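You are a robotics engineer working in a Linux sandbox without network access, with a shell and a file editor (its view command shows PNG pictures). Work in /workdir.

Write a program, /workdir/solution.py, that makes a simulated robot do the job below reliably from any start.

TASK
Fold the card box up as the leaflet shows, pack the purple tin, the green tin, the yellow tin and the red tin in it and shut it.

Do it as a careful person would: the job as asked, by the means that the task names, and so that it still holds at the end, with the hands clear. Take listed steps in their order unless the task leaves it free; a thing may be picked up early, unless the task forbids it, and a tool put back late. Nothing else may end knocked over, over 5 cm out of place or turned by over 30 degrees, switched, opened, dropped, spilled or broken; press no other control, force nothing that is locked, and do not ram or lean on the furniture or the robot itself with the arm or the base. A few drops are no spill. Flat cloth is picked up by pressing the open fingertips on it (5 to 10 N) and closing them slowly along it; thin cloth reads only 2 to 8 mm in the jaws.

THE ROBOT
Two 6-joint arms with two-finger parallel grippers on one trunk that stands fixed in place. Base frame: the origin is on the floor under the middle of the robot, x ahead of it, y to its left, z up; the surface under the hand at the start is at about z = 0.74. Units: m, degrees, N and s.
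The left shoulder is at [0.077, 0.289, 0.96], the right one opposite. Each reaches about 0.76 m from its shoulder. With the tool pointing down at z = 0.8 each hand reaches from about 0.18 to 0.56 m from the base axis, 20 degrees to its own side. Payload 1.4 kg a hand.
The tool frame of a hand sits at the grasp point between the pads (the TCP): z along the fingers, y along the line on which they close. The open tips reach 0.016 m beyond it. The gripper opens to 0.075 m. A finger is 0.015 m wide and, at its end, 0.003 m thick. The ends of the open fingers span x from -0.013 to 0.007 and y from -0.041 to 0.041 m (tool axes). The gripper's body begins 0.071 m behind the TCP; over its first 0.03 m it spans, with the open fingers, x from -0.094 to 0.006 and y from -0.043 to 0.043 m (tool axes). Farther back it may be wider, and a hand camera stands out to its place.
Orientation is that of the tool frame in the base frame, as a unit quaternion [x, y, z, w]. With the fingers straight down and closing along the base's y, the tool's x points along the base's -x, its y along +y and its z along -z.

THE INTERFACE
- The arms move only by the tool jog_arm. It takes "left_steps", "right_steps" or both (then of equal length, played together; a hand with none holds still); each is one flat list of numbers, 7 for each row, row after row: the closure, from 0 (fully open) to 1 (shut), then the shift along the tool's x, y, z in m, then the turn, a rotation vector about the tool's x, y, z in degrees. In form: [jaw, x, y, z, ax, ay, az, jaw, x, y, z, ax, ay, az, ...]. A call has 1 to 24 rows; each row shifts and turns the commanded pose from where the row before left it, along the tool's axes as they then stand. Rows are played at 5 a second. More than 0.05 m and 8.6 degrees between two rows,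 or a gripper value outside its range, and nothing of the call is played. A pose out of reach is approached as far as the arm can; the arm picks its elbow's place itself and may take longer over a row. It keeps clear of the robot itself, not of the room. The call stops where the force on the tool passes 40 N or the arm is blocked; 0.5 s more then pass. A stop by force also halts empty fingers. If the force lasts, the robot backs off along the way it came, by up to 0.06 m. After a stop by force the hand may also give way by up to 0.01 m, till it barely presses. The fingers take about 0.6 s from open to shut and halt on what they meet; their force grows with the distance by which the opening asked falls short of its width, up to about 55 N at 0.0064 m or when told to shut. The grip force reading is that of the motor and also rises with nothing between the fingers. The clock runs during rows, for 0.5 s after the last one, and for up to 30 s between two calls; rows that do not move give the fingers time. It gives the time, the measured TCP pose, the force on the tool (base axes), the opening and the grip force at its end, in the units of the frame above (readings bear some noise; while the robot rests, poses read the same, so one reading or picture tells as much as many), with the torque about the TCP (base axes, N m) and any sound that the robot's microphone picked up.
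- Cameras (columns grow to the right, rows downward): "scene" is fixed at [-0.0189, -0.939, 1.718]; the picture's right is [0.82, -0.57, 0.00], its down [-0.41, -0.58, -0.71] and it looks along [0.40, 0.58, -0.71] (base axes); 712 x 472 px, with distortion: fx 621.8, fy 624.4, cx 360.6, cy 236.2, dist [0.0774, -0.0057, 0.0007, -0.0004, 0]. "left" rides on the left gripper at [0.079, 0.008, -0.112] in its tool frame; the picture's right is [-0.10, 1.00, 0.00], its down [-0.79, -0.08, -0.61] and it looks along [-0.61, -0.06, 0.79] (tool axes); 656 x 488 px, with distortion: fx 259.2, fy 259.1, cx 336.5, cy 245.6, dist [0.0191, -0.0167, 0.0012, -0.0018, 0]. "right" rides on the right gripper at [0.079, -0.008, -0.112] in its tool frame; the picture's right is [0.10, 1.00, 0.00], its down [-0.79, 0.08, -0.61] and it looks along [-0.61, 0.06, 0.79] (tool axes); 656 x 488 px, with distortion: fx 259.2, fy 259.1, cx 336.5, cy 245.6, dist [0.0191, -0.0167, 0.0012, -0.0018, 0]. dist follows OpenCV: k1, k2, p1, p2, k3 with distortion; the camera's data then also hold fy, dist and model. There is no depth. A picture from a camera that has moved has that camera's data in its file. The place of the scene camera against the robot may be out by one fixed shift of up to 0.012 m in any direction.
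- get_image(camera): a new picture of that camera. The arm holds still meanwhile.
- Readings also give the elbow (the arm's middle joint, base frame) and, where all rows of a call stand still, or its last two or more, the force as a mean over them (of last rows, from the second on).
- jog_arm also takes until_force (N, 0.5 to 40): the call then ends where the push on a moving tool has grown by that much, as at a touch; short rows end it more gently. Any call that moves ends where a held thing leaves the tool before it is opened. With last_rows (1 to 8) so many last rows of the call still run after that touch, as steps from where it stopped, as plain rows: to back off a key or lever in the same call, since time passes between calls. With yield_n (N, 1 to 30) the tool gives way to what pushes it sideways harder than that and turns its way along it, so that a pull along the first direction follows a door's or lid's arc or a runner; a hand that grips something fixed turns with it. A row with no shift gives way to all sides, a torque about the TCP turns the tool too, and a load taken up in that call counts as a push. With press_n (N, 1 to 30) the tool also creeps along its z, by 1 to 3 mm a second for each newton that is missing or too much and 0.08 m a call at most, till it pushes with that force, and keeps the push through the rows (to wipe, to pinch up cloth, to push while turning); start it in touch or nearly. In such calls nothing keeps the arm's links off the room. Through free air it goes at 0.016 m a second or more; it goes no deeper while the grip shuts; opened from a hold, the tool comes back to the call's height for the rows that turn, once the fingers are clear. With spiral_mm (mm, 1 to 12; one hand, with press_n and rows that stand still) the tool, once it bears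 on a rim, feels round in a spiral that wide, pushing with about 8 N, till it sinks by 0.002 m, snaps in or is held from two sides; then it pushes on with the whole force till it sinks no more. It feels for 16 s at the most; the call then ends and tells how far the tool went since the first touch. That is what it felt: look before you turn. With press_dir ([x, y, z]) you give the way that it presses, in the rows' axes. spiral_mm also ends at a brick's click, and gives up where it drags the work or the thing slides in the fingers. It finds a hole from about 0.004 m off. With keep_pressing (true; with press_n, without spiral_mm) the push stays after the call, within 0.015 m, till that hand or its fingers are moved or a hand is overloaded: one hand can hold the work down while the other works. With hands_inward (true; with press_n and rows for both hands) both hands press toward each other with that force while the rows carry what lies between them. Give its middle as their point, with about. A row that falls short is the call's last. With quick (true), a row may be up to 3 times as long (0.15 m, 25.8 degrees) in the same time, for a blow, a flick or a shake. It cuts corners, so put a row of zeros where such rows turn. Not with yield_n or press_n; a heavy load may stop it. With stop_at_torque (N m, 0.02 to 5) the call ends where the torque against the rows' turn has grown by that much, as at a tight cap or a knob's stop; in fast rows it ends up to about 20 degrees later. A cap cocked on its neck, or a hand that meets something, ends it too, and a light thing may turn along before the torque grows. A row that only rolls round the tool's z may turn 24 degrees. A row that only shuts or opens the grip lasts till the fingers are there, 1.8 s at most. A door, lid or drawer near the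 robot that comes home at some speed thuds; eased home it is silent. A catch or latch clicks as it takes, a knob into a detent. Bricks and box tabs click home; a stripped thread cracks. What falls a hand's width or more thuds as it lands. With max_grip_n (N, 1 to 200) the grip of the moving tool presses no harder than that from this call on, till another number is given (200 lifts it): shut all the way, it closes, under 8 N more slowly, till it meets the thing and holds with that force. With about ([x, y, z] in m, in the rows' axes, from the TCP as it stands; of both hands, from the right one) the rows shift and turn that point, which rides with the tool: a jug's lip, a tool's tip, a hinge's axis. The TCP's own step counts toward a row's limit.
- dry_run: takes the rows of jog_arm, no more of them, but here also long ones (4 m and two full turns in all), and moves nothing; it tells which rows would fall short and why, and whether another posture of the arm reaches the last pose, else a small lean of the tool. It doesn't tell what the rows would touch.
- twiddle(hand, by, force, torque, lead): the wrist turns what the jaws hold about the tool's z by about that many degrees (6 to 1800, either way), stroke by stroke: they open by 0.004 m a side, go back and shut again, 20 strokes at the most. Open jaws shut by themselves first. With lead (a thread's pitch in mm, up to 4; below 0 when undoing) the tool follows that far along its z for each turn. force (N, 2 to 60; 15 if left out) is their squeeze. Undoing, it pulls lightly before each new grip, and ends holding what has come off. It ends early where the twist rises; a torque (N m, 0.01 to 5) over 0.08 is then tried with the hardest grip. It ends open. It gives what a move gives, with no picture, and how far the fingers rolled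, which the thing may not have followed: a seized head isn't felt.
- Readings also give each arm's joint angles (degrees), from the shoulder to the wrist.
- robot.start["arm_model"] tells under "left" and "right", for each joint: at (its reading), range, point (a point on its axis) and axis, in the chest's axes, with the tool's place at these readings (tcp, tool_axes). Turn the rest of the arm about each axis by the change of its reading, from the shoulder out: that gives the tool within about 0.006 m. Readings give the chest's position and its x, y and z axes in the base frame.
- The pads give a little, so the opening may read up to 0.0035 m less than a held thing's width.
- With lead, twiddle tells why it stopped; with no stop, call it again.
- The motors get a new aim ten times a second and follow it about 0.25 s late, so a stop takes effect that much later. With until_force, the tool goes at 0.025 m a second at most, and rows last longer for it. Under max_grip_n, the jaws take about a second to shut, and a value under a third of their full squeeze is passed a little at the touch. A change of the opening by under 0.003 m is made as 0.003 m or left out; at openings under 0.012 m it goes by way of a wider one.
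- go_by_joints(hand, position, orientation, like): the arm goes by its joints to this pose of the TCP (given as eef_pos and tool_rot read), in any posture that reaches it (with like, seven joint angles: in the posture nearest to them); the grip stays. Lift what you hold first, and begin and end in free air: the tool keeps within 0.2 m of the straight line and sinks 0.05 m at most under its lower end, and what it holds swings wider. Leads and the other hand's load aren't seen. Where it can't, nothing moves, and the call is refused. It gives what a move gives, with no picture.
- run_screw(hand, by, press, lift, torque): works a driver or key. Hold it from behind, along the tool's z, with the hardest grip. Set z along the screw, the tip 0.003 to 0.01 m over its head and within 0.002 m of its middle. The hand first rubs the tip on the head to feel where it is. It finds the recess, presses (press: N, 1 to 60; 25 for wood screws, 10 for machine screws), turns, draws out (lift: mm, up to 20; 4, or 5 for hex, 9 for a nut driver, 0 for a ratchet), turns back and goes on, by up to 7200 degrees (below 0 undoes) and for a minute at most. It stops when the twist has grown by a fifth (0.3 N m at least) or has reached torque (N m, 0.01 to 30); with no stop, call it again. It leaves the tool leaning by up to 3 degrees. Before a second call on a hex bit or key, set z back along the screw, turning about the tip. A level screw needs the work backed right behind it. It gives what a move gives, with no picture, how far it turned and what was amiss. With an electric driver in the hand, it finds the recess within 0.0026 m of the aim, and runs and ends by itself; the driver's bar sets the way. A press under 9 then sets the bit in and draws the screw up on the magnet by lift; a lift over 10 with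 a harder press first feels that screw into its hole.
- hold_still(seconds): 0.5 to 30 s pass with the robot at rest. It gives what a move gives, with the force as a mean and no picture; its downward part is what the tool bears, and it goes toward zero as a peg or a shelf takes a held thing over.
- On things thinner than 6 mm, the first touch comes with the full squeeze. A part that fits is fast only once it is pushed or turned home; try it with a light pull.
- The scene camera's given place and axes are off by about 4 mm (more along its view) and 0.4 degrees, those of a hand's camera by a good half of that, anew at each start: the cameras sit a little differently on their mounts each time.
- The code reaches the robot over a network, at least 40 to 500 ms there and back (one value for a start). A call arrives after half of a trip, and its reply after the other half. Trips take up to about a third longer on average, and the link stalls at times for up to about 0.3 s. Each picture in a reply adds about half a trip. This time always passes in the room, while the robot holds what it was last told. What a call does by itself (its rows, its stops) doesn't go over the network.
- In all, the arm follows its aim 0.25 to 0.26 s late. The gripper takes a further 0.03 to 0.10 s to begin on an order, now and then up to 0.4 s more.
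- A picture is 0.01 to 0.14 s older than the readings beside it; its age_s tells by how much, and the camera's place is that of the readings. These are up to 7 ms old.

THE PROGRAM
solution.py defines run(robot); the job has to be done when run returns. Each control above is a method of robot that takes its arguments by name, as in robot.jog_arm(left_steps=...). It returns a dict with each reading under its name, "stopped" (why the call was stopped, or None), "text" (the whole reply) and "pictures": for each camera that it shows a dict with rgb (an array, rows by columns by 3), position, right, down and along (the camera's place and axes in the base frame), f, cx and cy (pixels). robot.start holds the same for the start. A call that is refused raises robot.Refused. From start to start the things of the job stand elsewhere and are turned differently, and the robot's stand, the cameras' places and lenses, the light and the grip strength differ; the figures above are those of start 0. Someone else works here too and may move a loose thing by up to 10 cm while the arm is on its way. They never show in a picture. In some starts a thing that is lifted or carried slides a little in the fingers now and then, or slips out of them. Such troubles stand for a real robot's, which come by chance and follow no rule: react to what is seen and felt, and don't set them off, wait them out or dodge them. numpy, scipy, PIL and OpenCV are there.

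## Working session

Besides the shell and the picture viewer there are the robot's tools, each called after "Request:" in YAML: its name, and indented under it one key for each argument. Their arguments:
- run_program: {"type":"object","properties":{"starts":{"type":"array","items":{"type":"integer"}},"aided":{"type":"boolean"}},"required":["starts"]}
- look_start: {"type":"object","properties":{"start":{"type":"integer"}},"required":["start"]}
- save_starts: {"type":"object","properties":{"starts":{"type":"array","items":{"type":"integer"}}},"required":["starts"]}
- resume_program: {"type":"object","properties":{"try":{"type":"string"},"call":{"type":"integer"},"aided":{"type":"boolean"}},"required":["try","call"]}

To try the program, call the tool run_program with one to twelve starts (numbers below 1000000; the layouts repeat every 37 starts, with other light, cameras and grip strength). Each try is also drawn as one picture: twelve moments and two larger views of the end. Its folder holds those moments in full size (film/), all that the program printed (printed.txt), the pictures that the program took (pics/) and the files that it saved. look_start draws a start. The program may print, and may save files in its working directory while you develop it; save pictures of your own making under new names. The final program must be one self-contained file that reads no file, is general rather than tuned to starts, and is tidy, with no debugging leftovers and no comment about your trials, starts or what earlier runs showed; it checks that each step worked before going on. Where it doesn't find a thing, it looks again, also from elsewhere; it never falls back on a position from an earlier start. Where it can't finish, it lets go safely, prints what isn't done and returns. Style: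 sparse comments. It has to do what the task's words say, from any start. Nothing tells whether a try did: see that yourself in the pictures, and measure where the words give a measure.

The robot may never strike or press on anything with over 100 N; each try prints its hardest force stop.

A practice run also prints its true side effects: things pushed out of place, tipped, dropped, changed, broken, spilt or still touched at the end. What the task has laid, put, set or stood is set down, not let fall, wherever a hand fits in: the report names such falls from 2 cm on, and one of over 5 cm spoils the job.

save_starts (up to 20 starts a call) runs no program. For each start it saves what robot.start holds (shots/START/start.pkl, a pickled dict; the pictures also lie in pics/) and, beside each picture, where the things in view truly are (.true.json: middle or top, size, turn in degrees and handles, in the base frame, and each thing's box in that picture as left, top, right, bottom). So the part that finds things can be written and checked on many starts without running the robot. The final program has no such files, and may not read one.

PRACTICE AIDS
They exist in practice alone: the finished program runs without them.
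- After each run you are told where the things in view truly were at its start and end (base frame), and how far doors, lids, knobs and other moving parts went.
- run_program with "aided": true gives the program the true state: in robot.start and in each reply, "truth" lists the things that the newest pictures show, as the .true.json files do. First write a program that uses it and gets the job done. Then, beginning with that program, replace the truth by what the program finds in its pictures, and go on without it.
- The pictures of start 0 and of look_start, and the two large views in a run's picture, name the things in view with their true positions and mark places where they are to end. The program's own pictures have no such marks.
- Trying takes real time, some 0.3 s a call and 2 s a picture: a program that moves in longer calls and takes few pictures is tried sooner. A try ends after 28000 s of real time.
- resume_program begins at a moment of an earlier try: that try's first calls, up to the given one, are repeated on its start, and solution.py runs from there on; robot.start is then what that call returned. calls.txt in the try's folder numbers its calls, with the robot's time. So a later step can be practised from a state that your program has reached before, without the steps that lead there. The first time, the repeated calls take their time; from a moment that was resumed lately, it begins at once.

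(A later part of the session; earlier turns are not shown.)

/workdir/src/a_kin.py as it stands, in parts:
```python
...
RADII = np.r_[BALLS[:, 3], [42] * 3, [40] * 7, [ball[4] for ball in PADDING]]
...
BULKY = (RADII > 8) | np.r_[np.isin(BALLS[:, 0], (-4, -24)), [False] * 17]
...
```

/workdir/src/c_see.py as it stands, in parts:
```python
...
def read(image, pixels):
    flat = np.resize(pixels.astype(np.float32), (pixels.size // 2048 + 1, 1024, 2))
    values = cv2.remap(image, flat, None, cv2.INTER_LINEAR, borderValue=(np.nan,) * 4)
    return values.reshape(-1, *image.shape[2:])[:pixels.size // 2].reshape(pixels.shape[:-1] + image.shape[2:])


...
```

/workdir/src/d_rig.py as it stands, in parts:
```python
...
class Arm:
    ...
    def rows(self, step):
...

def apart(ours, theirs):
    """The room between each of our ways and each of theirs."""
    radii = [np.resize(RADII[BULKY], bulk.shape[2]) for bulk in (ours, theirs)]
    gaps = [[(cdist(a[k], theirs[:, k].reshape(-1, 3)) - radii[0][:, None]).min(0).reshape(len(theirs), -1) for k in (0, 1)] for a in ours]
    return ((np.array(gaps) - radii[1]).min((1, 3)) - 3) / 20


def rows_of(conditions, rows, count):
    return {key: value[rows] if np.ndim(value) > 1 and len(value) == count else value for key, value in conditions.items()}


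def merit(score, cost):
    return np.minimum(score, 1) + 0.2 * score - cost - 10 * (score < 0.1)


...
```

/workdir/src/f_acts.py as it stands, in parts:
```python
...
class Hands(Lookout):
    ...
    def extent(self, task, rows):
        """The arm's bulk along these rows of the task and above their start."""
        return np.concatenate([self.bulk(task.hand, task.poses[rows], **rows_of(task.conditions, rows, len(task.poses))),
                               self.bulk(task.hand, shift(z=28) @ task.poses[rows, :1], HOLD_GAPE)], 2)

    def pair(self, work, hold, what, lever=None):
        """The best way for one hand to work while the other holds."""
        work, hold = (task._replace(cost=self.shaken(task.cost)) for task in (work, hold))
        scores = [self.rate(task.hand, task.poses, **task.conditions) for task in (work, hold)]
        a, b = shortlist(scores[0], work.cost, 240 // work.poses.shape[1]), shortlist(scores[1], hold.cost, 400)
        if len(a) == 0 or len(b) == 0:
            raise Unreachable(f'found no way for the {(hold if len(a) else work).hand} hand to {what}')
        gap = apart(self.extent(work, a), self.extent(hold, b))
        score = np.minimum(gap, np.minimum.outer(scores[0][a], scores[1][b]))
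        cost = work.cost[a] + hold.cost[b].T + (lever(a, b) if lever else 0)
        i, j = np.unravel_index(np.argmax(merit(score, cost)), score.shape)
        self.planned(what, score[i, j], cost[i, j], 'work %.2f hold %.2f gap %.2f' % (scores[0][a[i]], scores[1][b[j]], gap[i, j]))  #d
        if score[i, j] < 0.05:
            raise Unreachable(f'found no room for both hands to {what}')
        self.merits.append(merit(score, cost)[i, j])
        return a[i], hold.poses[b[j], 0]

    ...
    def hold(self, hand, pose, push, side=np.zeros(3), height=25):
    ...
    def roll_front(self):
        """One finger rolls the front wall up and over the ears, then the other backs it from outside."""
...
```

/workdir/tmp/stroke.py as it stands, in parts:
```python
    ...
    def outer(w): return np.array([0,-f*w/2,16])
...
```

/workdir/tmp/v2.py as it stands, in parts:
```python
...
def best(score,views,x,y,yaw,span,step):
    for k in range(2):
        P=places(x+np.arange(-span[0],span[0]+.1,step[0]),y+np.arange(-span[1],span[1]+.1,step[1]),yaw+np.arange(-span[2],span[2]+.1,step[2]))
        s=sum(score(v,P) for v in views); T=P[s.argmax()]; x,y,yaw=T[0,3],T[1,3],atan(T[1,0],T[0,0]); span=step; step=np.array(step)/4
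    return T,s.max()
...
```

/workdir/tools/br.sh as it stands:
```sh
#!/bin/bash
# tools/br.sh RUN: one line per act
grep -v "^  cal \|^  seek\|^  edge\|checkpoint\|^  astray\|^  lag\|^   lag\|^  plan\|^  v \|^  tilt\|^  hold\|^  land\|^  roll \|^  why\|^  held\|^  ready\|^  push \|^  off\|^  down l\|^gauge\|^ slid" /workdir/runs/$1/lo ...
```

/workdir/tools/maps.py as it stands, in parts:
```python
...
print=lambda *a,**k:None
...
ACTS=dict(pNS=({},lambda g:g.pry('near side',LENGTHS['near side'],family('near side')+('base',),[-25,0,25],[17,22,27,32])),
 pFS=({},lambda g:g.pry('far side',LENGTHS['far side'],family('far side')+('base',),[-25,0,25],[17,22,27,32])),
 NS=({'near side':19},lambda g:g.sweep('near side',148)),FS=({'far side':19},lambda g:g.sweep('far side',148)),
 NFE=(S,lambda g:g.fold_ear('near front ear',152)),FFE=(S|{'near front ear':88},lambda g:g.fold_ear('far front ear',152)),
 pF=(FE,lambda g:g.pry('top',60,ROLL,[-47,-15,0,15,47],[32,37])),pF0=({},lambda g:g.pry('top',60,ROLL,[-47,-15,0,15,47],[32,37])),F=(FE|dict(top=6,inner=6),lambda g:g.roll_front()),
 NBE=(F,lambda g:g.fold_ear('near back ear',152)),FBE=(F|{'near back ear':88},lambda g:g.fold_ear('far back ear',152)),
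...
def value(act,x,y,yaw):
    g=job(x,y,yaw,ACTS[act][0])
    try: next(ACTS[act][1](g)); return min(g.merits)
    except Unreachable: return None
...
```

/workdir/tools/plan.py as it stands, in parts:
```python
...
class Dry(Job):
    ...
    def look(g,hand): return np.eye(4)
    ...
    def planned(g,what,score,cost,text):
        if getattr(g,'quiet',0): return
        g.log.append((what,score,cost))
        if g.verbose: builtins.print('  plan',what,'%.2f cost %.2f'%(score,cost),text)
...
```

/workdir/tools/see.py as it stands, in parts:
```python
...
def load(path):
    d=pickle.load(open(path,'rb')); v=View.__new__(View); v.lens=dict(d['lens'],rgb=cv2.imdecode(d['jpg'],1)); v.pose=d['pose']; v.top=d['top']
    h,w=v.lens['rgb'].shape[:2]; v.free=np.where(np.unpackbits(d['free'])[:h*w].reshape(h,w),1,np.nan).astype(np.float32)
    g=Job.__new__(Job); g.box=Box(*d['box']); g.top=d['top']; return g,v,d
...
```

```bash
cd /workdir && tools/br.sh 100_start3 . 110 | cut -c1-520; grep -B9 'held up' runs/100_start3/log.txt runs/100_start12/log.txt | cut -d- -f2- | cut -c1-150
```

```text
 |box [358 -143] 4 top [[158.0, -525.0], [528.0, 218.0]]
== near side | u -18.5 [65 63 63 0 63 63 7]  | I #58 r 162/165 44/44 ns=2/0 nfe=-0/0 nbe=-0/0
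== near side | u -17.3 [64 64 0 63 63 61 58 58 54 0] ns=12 | I #80 r 153/177 24/44 ns=33/12 nfe=2/0 nbe=-2/0 | I #82 l 137/147 44/44 ns=13/12 nfe=-2/0 nbe=-0/0
== near side | over ns=144 nfe=-23 nbe=-23 | worked ns=145 nfe=-23 nbe=-23 [2 -1 -14] [-1 -1 -1] [-33.3 48 24 ] | worked ns=144 nfe=-22 nbe=-22 [2 0 -13] [-1 -1 -1] [-32.4 48.9 23.8] | I #114 l 190/210 66/76 ns=84/84 nfe=-8/-9 nbe=-8/-9
== far side | u -17.0 [64 64 0 64 63 63 45] fs=6 | I #136 l 99/109 44/44 fs=5/6 ffe=-0/0 fbe=0/0
== far side | u -17.1 [64 63 0 63 63 62 56 55 38] fs=10 | I #161 l 81/109 28/44 fs=38/10 ffe=0/0 fbe=0/0
== far side | arrange -0.26 -> -0.46 ('near side', array([330., -116]), -10) | I #171 r 138/183 fs=38/10 |fold the far side: the r hand is held up | I #193 r 124/131 44/44 fs=9/10 ffe=0/0 fbe=0/0
== far side | arrange -0.47 -> -0.53 ('near side', array([310., -116]), -10) | I #202 r 152/160  | over fs=144 ffe=-20 fbe=-20 | worked fs=144 ffe=-22 fbe=-22 [-3 2 -13] [1 0 1] [-32.6 -50.2 24 ] | worked fs=145 ffe=-24 fbe=-24 [-3 1 -13] [1 0 1] [-32.8 -49.7 24.2] | I #237 l 116/143 46/48 fs=84/85 ffe=-8/-9 fbe=-9/-9
== inner | u -19.6 [68 68 66 66 0 66 66 64 62 61 58 54 49] top=8 inner=37 | I #263 l 205/241 27/32 inner=14/14
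== inner | arrange -0.23 -> -0.07 ('far side', array([380., -128]), -15) | I #274 l 164/180  | over top=14 inner=81 | I #300 l 93/109 21/25 inner=40/42
== near front ear | over ns=85 nfe=153 | I #327 l 135/153 20/23 nfe=83/83
== far front ear | arrange -0.22 -> 0.07 ('near side', array([370., -92]), -5) | I #337 l 181/209  | over ffe=155 | I #365 l 115/135 19/23 ffe=86/85
== front wall | arrange -0.63 -> -0.42 ('near side', array([370., -140]), -5) | I #375 r 189/200  | slack [0 0 -3] | rolled w 9.0 ns=88 front=91 nfe=90 top=58 inner=121 fs=88 ffe=90 | pressed [-1 -49.4 53.5] [-1 -0 -33] heard: click, click top=80 inner=100 | clicked top=81 inner=100 |STOP l left hand out of reach, approached as far as the arm can: row 1 (row 1: the arm would meet the robot's  | at call 451 ['roll_front1439', 'latch1474', 'press1224', 'keep1232'] q [-59 36 109 18 -27 -46] now [-59 34 10 | both [-2 2
== front wall | arrange 0.19 -> -0.09 None |fold the front wall: the box has been moved | I #471 l 157/192 70/96 front=89/90 top=93/93 inner=87/86
== near back ear | arrange -0.02 -> 0.37 ('near side', array([390., -8]), -5) | I #480 l 189/228  | over nbe=157 | I #507 l 129/150 9/12 nbe=84/86
== far back ear | over fs=92 nbe=86 fbe=157 | I #535 r 133/144 22/23 front=86/90 fs=88/92 fbe=84/87
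== back wall | wall -2.8 l[2 89 33] F[2 -4 -1] r[14 -235 1] F[-2 1 -24] | over t93 front=90 inner=86 back=91 fbe=92 | I #569 r 188/206 35/39 back=34/33
== lay the lid flat | I #591 r 182/206 56/60 front=84/90 inner=90/86 back=1/0
== near wing | u -27.0 [64 64 0 63 63 62 61 58 54] inner=86 nw=43 | I #613 r 236/277 21/21 front=89/90~ nw=15/18
== near wing | over inner=86 nw=171 | I #641 r 231/261 33/39 nw=94/95
== far wing | u -27.0 [68 67 66 0 66 66 65 62 59 31] t1 fw=15 | I #664 r 145/173 14/21 fbe=81/86 fw=38/15
== far wing | arrange -0.07 -> 0.12 ('near side', array([390., -32]), -15) | I #674 l 186/243 top=89/93 inner=90/86 nbe=82/86 |fold the far wing: the r hand is held up | I #696 l 97/104 21/21 inner=90/86 nw=92/95 fw=12/16
== far wing | over t2 fs=91 nw=95 fw=170 | I #727 r 113/117 38/39 nw=91/95 fw=94/96
== tuck | u -25.9 [65 65 0 65 64 64 63 60 56] t3 top=93 inner=86 nw=95 tuck=45 | I #749 r 169/183 12/13 top=89/93 inner=91/86 tuck=13/19
== tuck | over t3 top=93 inner=86 nbe=86 tuck=108 | I #775 r 251/272 23/23 tuck=56/56
== back wall | wall -5.5 l[0 84 44] F[1 -2 -1] r[-19 -237 2] F[-1 1 -26] | over t100 top=93 inner=86 back=91 nbe=99 lid=9 | I #810 r 168/196 50/62 back=33/33
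== pack the purple tin | tin purple 0.69 [-0.4 2.1] |STOP l left hand out of reach, approached as far as the arm can: row 10 (row 10: joint 4 at its end (1 is at t | at call 817 ['perform1700', 'bring1585', 'go786', 'travel797'] q [-44 78 13 96 10 -46] now [-44 69 31 86 8 -3 |STOP l left hand out of reach, approached as far as the arm can: row 1 (row 1: joint 4 at its end (1 is at the | at call 818 ['until1689', 'perform1700', 'bring1592', 'move722'] q [-43 70 26 91 8 -39] now [-43 68 31 87 8 - |pack the purple tin
== pack the green tin | tin green 0.69 [-1.8 2.2] | tin green 0.71 [-0.2 2 ]
== pack the yellow tin | tin yellow 0.67 [0.2 4.1] | tin yellow 0.69 [1.3 0.7]
== pack the red tin | tin red 0.70 [0.9 -1 ] | tin red 0.64 [0.4 0 ]
== shut the lid | swept l[1 90 39] F[-1 1 1] r[-21 -24 77] F[0 -0 -2] top=93 inner=86 back=90 nbe=90 lid=68 fw=95 | pushed l[1 72 58] F[1 -3 4] r[-23 -27 80] F[-1 4 -10] top=93 inner=86 nbe=90 lid=64 tuck=105 | home l[2 116 57] F[-1 -0 1] r[-23 -22 52] F[-0 3 -13] top=93 inner=86 nbe=90 lid=94 tuck=85 | I #934 l 115/127 56/56 back=90/88 lid=93/95 tuck=87/85 | end inner=86 nbe=90 fbe=90 {'ns': 90, 'front': 90, 'nfe': 90, 'top': 93, 'inner': 86, 'back': 88, 'fs': 91, '
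  plan slide the box 1.50 cost 0.21 right
  look #164 right 51/82 fix [-9.6 -1.3  1.2] d(-2 -4 0.1) fs=38/10
  inspect #171 right 138/183 fix [ 4.4 -6.2 -0.5] d(0 0 -0.2) fs=38/10
  plan fold the far side 1.00 cost 1.06 work 1.19 hold 1.12 gap 1.00
  v [-10.] facing [-1] lean [-15] cant [20] wide [1]
  look #173 right 48/56 fix [9.5 3.7 3.8] d(-11 -4 -0.4) fs=35/10
  land left -5 F -1.0 -> -6.1 [ 0.2 -1.  -1.6] sag 0.4
  hold left [-44.  54.   2.] tilt 45 [ -1.  -1. -25.]
   lag right 0 [27.  4.  4.] [-2. -0.  1.]
runs/100_start3/log.txt:fold the far side: the right hand is held up
-
  plan slide the box 1.50 cost 0.00 left
  look #667 left 150/189 fix [-1.5 -1.4 -0.2] d(-0 -0 0.2) inner=89/86 fs=88/91 fbe=82/86
  inspect #674 left 186/243 fix [ 1.5  0.2 -0.8] d(-2 -1 0.5) top=89/93 inner=90/86 nbe=82/86
  plan fold the far wing 1.08 cost 0.80 work 1.50 hold 1.09 gap 1.08
  v [-5.] facing [-1] lean [-15] cant [10] wide [1]
  look #676 right 43/63 fix [1.2 3.2 0.7] d(1 -2 -0.6) top=89/93 inner=90/86 fw=36/15
  land left -8 F -1.0 -> -3.9 [ 3.6 -2.9 -0. ] sag 1.9
  hold left [  11. -161.    3.] tilt 45 [ -1.  -1. -24.]
   lag right 0 [28.  2.  0.] [-2.  1.  1.]
runs/100_start3/log.txt:fold the far wing: the right hand is held up
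-
  checkpoint 79 cpu 18
== fold the far side
  plan fold the far side 0.64 cost 1.33 work 1.00 hold 0.64 gap 2.24
  v [-50.] facing [-1] lean [-15] cant [20] wide [0]
  look #82 right 64/77 fix [-1.4  3.5  1.7] d(-1 -3 -0.2) 
  land left -0.5 F -1.1 -> -4.9 [0.2 0.9 2.1] sag 1.0
  hold left [-11.  56.   7.] tilt 45 [  1.  -2. -24.]
   lag right 4 [-8. -1.  2.] [-9.  2. -1.]
   lag right 6 [-21.  -1.   1.] [-13.   6.  -5.]
runs/100_start12/log.txt:fold the far side: the right hand is held up
```

```bash
cd /workdir && grep -A12 '^  clicked' runs/100_start3/log.txt | sed 's/  */ /g' | cut -c1-210; grep -h -A1 'passed its limit' runs/09*/log.txt runs/100*/log.txt | grep -o 'limit at [0-9]* N\|at call.*' | cut -c1-200; for r in runs/09[2-7]_* runs/100_*; do grep -B8 '^  u ' $r/log.txt | grep -E '^==|^  v .* most|^  u |plan start' | cut -c1-150 | awk -v r=$r '/plan start/{p=$0} /^  v /{v=$0} /^  u /{print substr(r,6), substr(p,17), "|", v, "|", $0}' | sed 's/  */ /g; s/\. / /g; s/d([^)]*)//; s/cost [0-9.]*//; s/facing/f/' | cut -c1-150; done 2>/dev/null | grep 'side'
```

```text
 clicked d(-2 1 0.3) top=81 inner=100
 land left -2.5 F -1.6 -> -7.0 [ 1.4 -2. 2.7] sag 2.3
STOP left left hand out of reach, approached as far as the arm can: row 1 (row 1: the arm would meet the robot's body; short by 0.006 m and 1.0 degrees)
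 at call 451 ['roll_front1439', 'latch1474', 'press1224', 'keep1232'] q [-59. 36. 109. 18. -27. -46.] now [-59. 34. 108. 9. -33. -46.] trunk -1.15 F [ 1. 0. -20.] w 0
 both [-2. 20.2 50.8] [ 1. 0. -20.] [ -1. -1. -34.] heard: click, click d(-2 1 0.3) top=94 inner=86
 astray left True [ 3.3 -11.4 15. -12.8 8.1 2. ]
 astray left False [-0.1 -0.4 1. -1. -0.1 0.2]
 astray right True [ 0.2 -0.1 -0.2 0.1 0. -0.3]
 astray right False [ 0.2 -0. -0.3 0.2 0.1 -0.1]
 inspect #462 right 62/100 22/32 fix [-2.4 5.6 0.9] d(-2 23 -1.8) front=65/90 top=12/93 inner=46/86
 checkpoint 462 cpu 391
== fold the front wall
 arrange 0.19 -> -0.09 None
limit at 42 N
at call 496 ['perform1667', 'act1729', 'pry1278', 'bear1257'] q [  5.  31. 130.  24.   0. -77.] now [  6.  28. 133.  34.   8. -73.] trunk 9.97 F [-3. -3. -9.] w 26
limit at 45 N
at call 306 ['until1663', 'perform1674', 'act1739', 'sweep1329'] q [-48.  36. 135. -29.   4. 110.] now [-47.  34. 137. -25.   1. 110.] trunk 3.51 F [ 1. -0. -1.] w 0
limit at 42 N
at call 751 ['perform1674', 'act1739', 'sweep1327', 'hold1228'] q [-64.  90.  15.  40. -17. -16.] now [-64.  81.  22.  24. -18. -16.] trunk 1.22 F [ 0.  2. -7.] w 50
limit at 40 N
at call 62 ['perform1674', 'act1736', 'pry1280', 'bear1258'] q [ 16.  38. 123.  17.   9.  98.] now [ 15.  36. 117.  -3.   7. 104.] trunk 9.76 F [  6.   4. -16.] w 64
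limit at 43 N
at call 119 ['perform1688', 'act1750', 'pry1269', 'bear1261'] q [ -2.  92.  16.  73. -12.  94.] now [ -2.  88.  17.  77. -27.  93.] trunk 2.19 F [  9.   7. -36.] w 75
limit at 46 N
at call 606 ['perform1688', 'act1788', 'roll_front1417', 'follow871'] q [-44.  36. 107.  21.   1. -49.] now [-42.  32. 109.  15.   9. -51.] trunk 2.71 F [ -1.  -6. -16.] w 36
limit at 49 N
at call 310 ['perform1688', 'act1788', 'roll_front1417', 'follow871'] q [-34.  30. 123.   6. -13. -24.] now [-32.  29. 114.  14.  -6. -26.] trunk 5.13 F [  5.  -3. -17.] w 20
limit at 40 N
at call 76 ['perform1694', 'act1756', 'pry1288', 'bear1266'] q [ 43.  39. 112.  24.   2. -48.] now [ 42.  37. 110.  16.  10. -51.] trunk 9.61 F [ -1.  -2. -15.] w 59
limit at 46 N
at call 376 ['perform1694', 'act1794', 'roll_front1423', 'follow871'] q [-56.  41.  99.  27. -26. -56.] now [-53.  40.  91.  32. -20. -56.] trunk 1.01 F [ 2. -3. -6.] w 28
limit at 91 N
at call 398 ['act1800', 'roll_front1439', 'latch1453', 'press1223'] q [ 40.  81.  13.  83. -18. -39.] now [ 38.  82.  16.  81. -30. -34.] trunk 2.89 F [ 13.  11. -37.] w 0
093_start0 near side 1.09  right | v 25 f 1 cant 0 most 32 | u -16.2 [57 57 0 57 56 56 56 55 55 54.]  ns=40
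093_start0 far side 1.04  right | v -25 f -1 cant 12 most 32 | u -18.2 [66 65 65 0 65 34.]  
093_start0 far side 0.84  right | v 25 f -1 cant 25 most 27 | u -19.5 [64 64 0 64 64 63 63 62 61.]  fs=39
093_start23 near side 1.50  right | v 0 f -1 cant 0 most 32 | u -18.6 [66 66 0 65 65 64 64 63 62 61.]  ns=45
094_start0 near side 1.10  right | v 25 f 1 cant 0 most 32 | u -17.0 [59 59 0 59 59 58 58 55 54 54.]  ns=40
094_start0 far side 0.47  right | v -25 f -1 cant 25 most 32 | u -20.8 [67 67 0 67 66 66 65 64 63 62.]  fs=45
094_start15 near side 1.27  right | v 0 f -1 cant -25 most 32 | u -18.1 [67 64 64 0 64 63 62 62 61 60 59.]  ns=44
094_start15 far side 0.68  right | v -25 f 1 cant 25 most 32 | u -20.4 [67 67 0 66 65 65 64 63 62 61.]  fs=44
094_start4 far side 1.50  left | v 25 f -1 cant 0 most 32 | u -17.0 [65 65 0 65 64 64 63 63 62 60.]  fs=44
094_start4 near side 1.50  right | v 25 f -1 cant 0 most 32 | u -17.4 [64 64 0 64 64 63 63 62 61 60.]  ns=43 fs=82
097_start24 far side 1.50  right | v 0 f 1 cant 0 most 32 | u -18.7 [66 66 0 65 65 64 64 63 62 61.]  fs=44
097_start24 near side 1.50  right | v 0 f -1 cant 0 most 32 | u -16.9 [65 65 0 65 64 64 63 62 61 60.]  ns=44
097_start34 far side 1.50  right | v 0 f 1 cant 0 most 32 | u -19.3 [67 67 0 66 66 65 45.]  fs=6
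097_start34 near side 1.50  right | v 0 f -1 cant 12 most 32 | u -17.7 [64 64 0 64 64 63 62 62 61 59.]  ns=44
097_start9 near side 1.50  right | v 0 f -1 cant 0 most 32 | u -18.3 [63 64 0 63 63 62 62 61 60 59.]  ns=44
097_start9 near side 1.50  right | v 0 f -1 cant 0 most 32 | u -18.2 [60 59 0 59 58 57 56 55 54 52.]  ns=62
097_start9 far side 1.03  right | v -25 f 1 cant 12 most 32 | u -17.8 [65 65 0 65 64 64 63 62 61 60.]  fs=44
100_start12 far side 1.50  right | v 0 f 1 cant 0 most 32 | u -17.2 [63 63 0 63 62 62 61 50.]  fs=8
100_start12 near side 0.50  right | v -25 f -1 cant 12 most 32 | u -18.3 [65 65 0 65 64 64 63 62 61 60.]  fs=85 ns=44
100_start3 near side 0.73  right | v 0 f -1 cant 25 most 32 | u -18.5 [65 63 63 0 63 63 7.]  
100_start3 near side 0.73  right | v 0 f -1 cant 25 most 32 | u -17.3 [64 64 0 63 63 61 58 58 54 0.]  ns=12
100_start3 far side 1.20  right | v 0 f 1 cant 0 most 32 | u -17.0 [64 64 0 64 63 63 45.]  fs=6
100_start3 far side 1.39  right | v 25 f 1 cant 0 most 32 | u -17.1 [64 63 0 63 63 62 56 55 38.]  fs=10
100_start34 far side 1.50  right | v 0 f 1 cant 0 most 32 | u -19.7 [67 67 0 67 66 66 65 36.]  fs=7
100_start34 far side 1.50  right | v 0 f 1 cant 0 most 32 | u -17.8 [64 64 0 64 63 62 62 61 55 54.]  fs=44
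100_start34 near side 1.08  left | v -25 f 1 cant 0 most 22 | u -19.1 [66 66 0 66 65 64 64 63.]  ns=32
```

```bash
cd /workdir
cat > tmp/prof.py <<'E'
exec(open('/workdir/tools/maps.py').read().split("if __name__")[0])
import cProfile,pstats
ACTS['F']=(FE|dict(top=0,inner=48),lambda g:g.roll_front())
for a in ('NS','F','NFE','NW','B','L'):
    t=time.time(); v=value(a,380,-100,-5); builtins.print(a,v,'%.1f'%(time.time()-t))
p=cProfile.Profile(); p.enable()
for a in ('NS','F','NFE','NW'): value(a,380,-100,-5)
p.disable(); pstats.Stats(p).sort_stats('cumtime').print_stats(16)
E
OMP_NUM_THREADS=1 python3 tmp/prof.py | cut -c1-130; sed -n 1,94p src/a_kin.py; grep -n -A6 'def sound' src/c_see.py
```

```text
NS 0.08561757533137937 6.4
F 0.3318307709465157 15.7
NFE 1.2333333333333334 6.0
NW -0.12934775890439687 0.4
B 1.0875 4.9
L None 0.1
         136360 function calls (135555 primitive calls) in 31.275 seconds

   Ordered by: cumulative time
   List reduced from 232 to 16 due to restriction <16>

   ncalls  tottime  percall  cumtime  percall filename:lineno(function)
        4    0.002    0.001   31.275    7.819 <string>:20(value)
        4    0.000    0.000   31.264    7.816 {built-in method builtins.next}
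        5    0.003    0.001   31.154    6.231 /workdir/src/f_acts.py:52(pair)
        5    8.362    1.672   30.130    6.026 /workdir/src/d_rig.py:98(apart)
        2    0.005    0.002   16.954    8.477 /workdir/src/f_acts.py:252(roll_front)
      508   16.926    0.033   16.926    0.033 {built-in method scipy.spatial._distance_pybind.cdist_euclidean}
        4    0.001    0.000    7.598    1.899 /workdir/src/f_acts.py:158(sweep)
        2    0.001    0.000    6.712    3.356 /workdir/src/f_acts.py:218(fold_ear)
      799    0.011    0.000    4.523    0.006 {method 'min' of 'numpy.ndarray' objects}
     1177    4.512    0.004    4.512    0.004 {method 'reduce' of 'numpy.ufunc' objects}
       11    0.000    0.000    1.004    0.091 /workdir/src/x_dev.py:114(_rate2)
       11    0.004    0.000    1.003    0.091 /workdir/src/d_rig.py:161(rate)
      253    0.516    0.002    0.715    0.003 /workdir/src/b_box.py:78(distance)
       11    0.039    0.004    0.708    0.064 /workdir/src/d_rig.py:175(clearance)


"""Folds the card box, packs the four tins and shuts the lid. Lengths are in mm, angles in degrees."""
import re
from collections import namedtuple
from contextlib import suppress
from functools import cached_property, partial

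import cv2
import numpy as np
from scipy.optimize import least_squares
from scipy.sparse.csgraph import dijkstra
from scipy.spatial.distance import cdist
from scipy.spatial.transform import Rotation

HANDS = ('left', 'right')
OTHER = {'left': 'right', 'right': 'left'}
SIDE = {'left': 1, 'right': -1}
TABLE = 740.0


class Trouble(Exception):
    pass


class Unreachable(Trouble):
    pass


# Poses are 4 x 4 matrices; most of these functions also take stacks of them.

def sin(a):
    return np.sin(np.radians(a))


def cos(a):
    return np.cos(np.radians(a))


def atan(y, x):
    return np.degrees(np.arctan2(y, x))


def shift(x=0.0, y=0.0, z=0.0):
    p = np.stack(np.broadcast_arrays(x, y, z), -1)
    T = np.tile(np.eye(4), p.shape[:-1] + (1, 1))
    T[..., :3, 3] = p
    return T


def turn(i, j, angle):
    T = np.tile(np.eye(4), np.shape(angle) + (1, 1))
    T[..., i, i] = T[..., j, j] = cos(angle)
    T[..., j, i], T[..., i, j] = sin(angle), -sin(angle)
    return T


def rx(angle):
    return turn(1, 2, angle)


def ry(angle):
    return turn(2, 0, angle)


def rz(angle):
    return turn(0, 1, angle)


inv, norm = np.linalg.inv, np.linalg.norm


def frame(R, p):
    T = shift(*p)
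    T[:3, :3] = R
    return T


def twist(v):
    return frame(Rotation.from_rotvec(v[3:], degrees=True).as_matrix(), v[:3])


def untwist(T):
    return np.r_[T[:3, 3], Rotation.from_matrix(T[:3, :3]).as_rotvec(degrees=True)]


def apply(T, points):
    points = np.asarray(points, float)
    out = np.atleast_2d(points) @ np.swapaxes(T[..., :3, :3], -1, -2) + T[..., None, :3, 3]
    return out[..., 0, :] if points.ndim == 1 else out


def flatten(T):
    return shift(T[0, 3], T[1, 3], TABLE) @ rz(yaw_of(T))


157:def sound(fit, least, points=slice(None), share=0.5):
158-    return fit is not None and fit.matched[points].sum() >= max(least, share * fit.seen[points].sum())
159-
160-
161-def fit_box(view, box, spreads, doubts, without=()):
162-    """Draws the model's outline to the edges in the picture. Spreads are those of the camera's pose and the box's place."""
163-    names = list(doubts)
```

```bash
cd /workdir && tools/e <<'E'
cut('d', "def apart(ours, theirs):", "def rows_of(", '''def apart(ours, theirs):
    """The room between each of our ways and each of theirs."""
    radii, gaps = RADII[BULKY], []
    for way in ours:
        squares = [cdist(way[k], theirs[:, k].reshape(-1, 3), 'sqeuclidean').reshape(-1, len(radii), len(theirs), theirs.shape[2]).min(0) for k in (0, 1)]
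        squares = np.minimum(*squares).reshape(len(radii), len(theirs), -1, len(radii)).min(2)
        gaps.append((np.sqrt(squares) - radii[:, None, None] - radii).min((0, 2)))
    return (np.array(gaps) - 3) / 20


''')
sub('f', """        gap = apart(self.extent(work, a), self.extent(hold, b))
        score = np.minimum(gap, np.minimum.outer(scores[0][a], scores[1][b]))
        cost = work.cost[a] + hold.cost[b].T + (lever(a, b) if lever else 0)
        i, j = np.unravel_index(np.argmax(merit(score, cost)), score.shape)
        self.planned(what, score[i, j], cost[i, j], 'work %.2f hold %.2f gap %.2f' % (scores[0][a[i]], scores[1][b[j]], gap[i, j]))  #d
""", """        ours, theirs = self.extent(work, a), self.extent(hold, b)
        score, cost = np.minimum.outer(scores[0][a], scores[1][b]), work.cost[a] + hold.cost[b].T + (lever(a, b) if lever else 0)
        # The room between the arms is worked out only for pairs that might still be the best.
        unchecked = np.ones(score.shape, bool)
        while unchecked[best := np.unravel_index(np.argmax(merit(score, cost)), score.shape)]:
            i = best[0]
            some = np.lexsort((-merit(score[i], cost[i]), ~unchecked[i]))[:25]
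            score[i, some], unchecked[i, some] = np.minimum(score[i, some], apart(ours[i:i + 1], theirs[some])[0]), False
        i, j = best
        self.planned(what, score[i, j], cost[i, j], 'work %.2f hold %.2f gap %.2f' % (scores[0][a[i]], scores[1][b[j]], apart(ours[i:i + 1], theirs[j:j + 1])[0, 0]))  #d
""")
E
OMP_NUM_THREADS=1 python3 tmp/prof.py | cut -c1-130
```

```text
NS 0.08561757533137937 1.7
F 0.3318307709465157 1.6
NFE 1.2333333333333334 0.1
NW -0.12934775890439687 0.3
B 1.0875 0.2
L None 0.1
         166051 function calls (165246 primitive calls) in 3.736 seconds

   Ordered by: cumulative time
   List reduced from 230 to 16 due to restriction <16>

   ncalls  tottime  percall  cumtime  percall filename:lineno(function)
        4    0.000    0.000    3.736    0.934 <string>:20(value)
        4    0.000    0.000    3.728    0.932 {built-in method builtins.next}
        5    0.093    0.019    3.630    0.726 /workdir/src/f_acts.py:52(pair)
      667    0.217    0.000    2.440    0.004 /workdir/src/d_rig.py:98(apart)
        2    0.005    0.003    1.801    0.900 /workdir/src/f_acts.py:257(roll_front)
        4    0.001    0.000    1.762    0.440 /workdir/src/f_acts.py:163(sweep)
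     1334    1.492    0.001    1.492    0.001 {built-in method scipy.spatial._distance_pybind.cdist_sqeuclidean}
       11    0.000    0.000    0.961    0.087 /workdir/src/x_dev.py:114(_rate2)
       11    0.003    0.000    0.961    0.087 /workdir/src/d_rig.py:164(rate)
     2954    0.006    0.000    0.716    0.000 {method 'min' of 'numpy.ndarray' objects}
     3332    0.710    0.000    0.710    0.000 {method 'reduce' of 'numpy.ufunc' objects}
      253    0.502    0.002    0.690    0.003 /workdir/src/b_box.py:78(distance)
       11    0.034    0.003    0.685    0.062 /workdir/src/d_rig.py:178(clearance)
     1090    0.229    0.000    0.235    0.000 /workdir/src/a_kin.py:85(apply)
```

```bash
cd /workdir && python3 - <<'E'
import pickle
d=pickle.load(open('shots/1/start.pkl','rb'))
m=d['arm_model']['right']
print([ (j['range']) for j in (m['joints'] if 'joints' in m else m) if isinstance(j,dict)] or m)
E
grep -h 'at its end' -A1 runs/*/log.txt | grep -o 'joint [0-9] at\|q \[.*now \[[^]]*\]' | sed 's/  */ /g' | paste - - | sort | uniq | head -20
```

```text
{'at': [48.93, 26.87, 0.0, 72.68, 79.99, 89.58, 48.49], 'range': [[-148.0, 173.0], [-88.0, 118.0], [0.0, 0.0], [2.0, 175.0], [-88.0, 88.0], [2.0, 178.0], [-118.0, 118.0]], 'point': [[0.06, -0.3, -0.0409], [0.0731, -0.2849, 0.0], [0.0731, -0.2849, 0.0], [0.1515, -0.1949, 0.2355], [0.3168, -0.0053, 0.254], [0.3431, 0.0249, 0.1803], [0.3172, -0.0045, 0.1447]], 'axis': [[0.0, 0.0, 1.0], [-0.7539, 0.6569, 0.0], [0.0, 0.0, 0.0], [-0.7539, 0.6569, 0.0], [-0.7539, 0.6569, 0.0], [-0.6569, -0.7539, -0.0081], [-0.0002, 0.0109, -0.9999]], 'slides': [False, False, False, False, False, False, False], 'tcp': [0.2732, -0.0034, 0.0137], 'tool_axes': [[-1.0, -0.0077, 0.0001], [-0.0077, 0.9999, 0.0109], [-0.0002, 0.0109, -0.9999]]}
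joint 4 at	joint 4 at
q [-10. 3. 84. 89. -3. -11.] now [ -9. 3. 88. 87. -3. -10.]	joint 4 at
q [-10. 3. 85. 89. -3. -10.] now [-9. 3. 87. 87. -3. -9.]	joint 4 at
q [-10. 3. 85. 89. -3. -11.] now [ -9. 2. 88. 87. -3. -10.]	joint 4 at
q [-10. 3. 85. 89. -3. -11.] now [ -9. 2. 88. 87. -3. -11.]	joint 4 at
q [-11. 1. 88. 89. -0. -9.] now [-11. 0. 89. 87. -0. -8.]	joint 4 at
q [-12. 1. 87. 89. 0. -9.] now [-12. 0. 90. 87. 0. -9.]	joint 4 at
q [-17. 16. 83. 89. -2. 16.] now [-17. 15. 84. 87. -2. 15.]	joint 4 at
q [-20. 10. 96. 90. 34. -60.] now [-21. 10. 98. 87. 34. -61.]	joint 4 at
q [-43. 70. 26. 91. 8. -39.] now [-43. 68. 31. 87. 8. -39.]	
q [-44. 78. 13. 96. 10. -46.] now [-44. 69. 31. 86. 8. -39.]	joint 4 at
q [-9. 15. 83. 88. -0. 23.] now [-8. 14. 85. 87. -0. 23.]	joint 4 at
q [10. 0. 94. 88. -3. 9.] now [ 9. -0. 95. 87. -3. 8.]	joint 4 at
```

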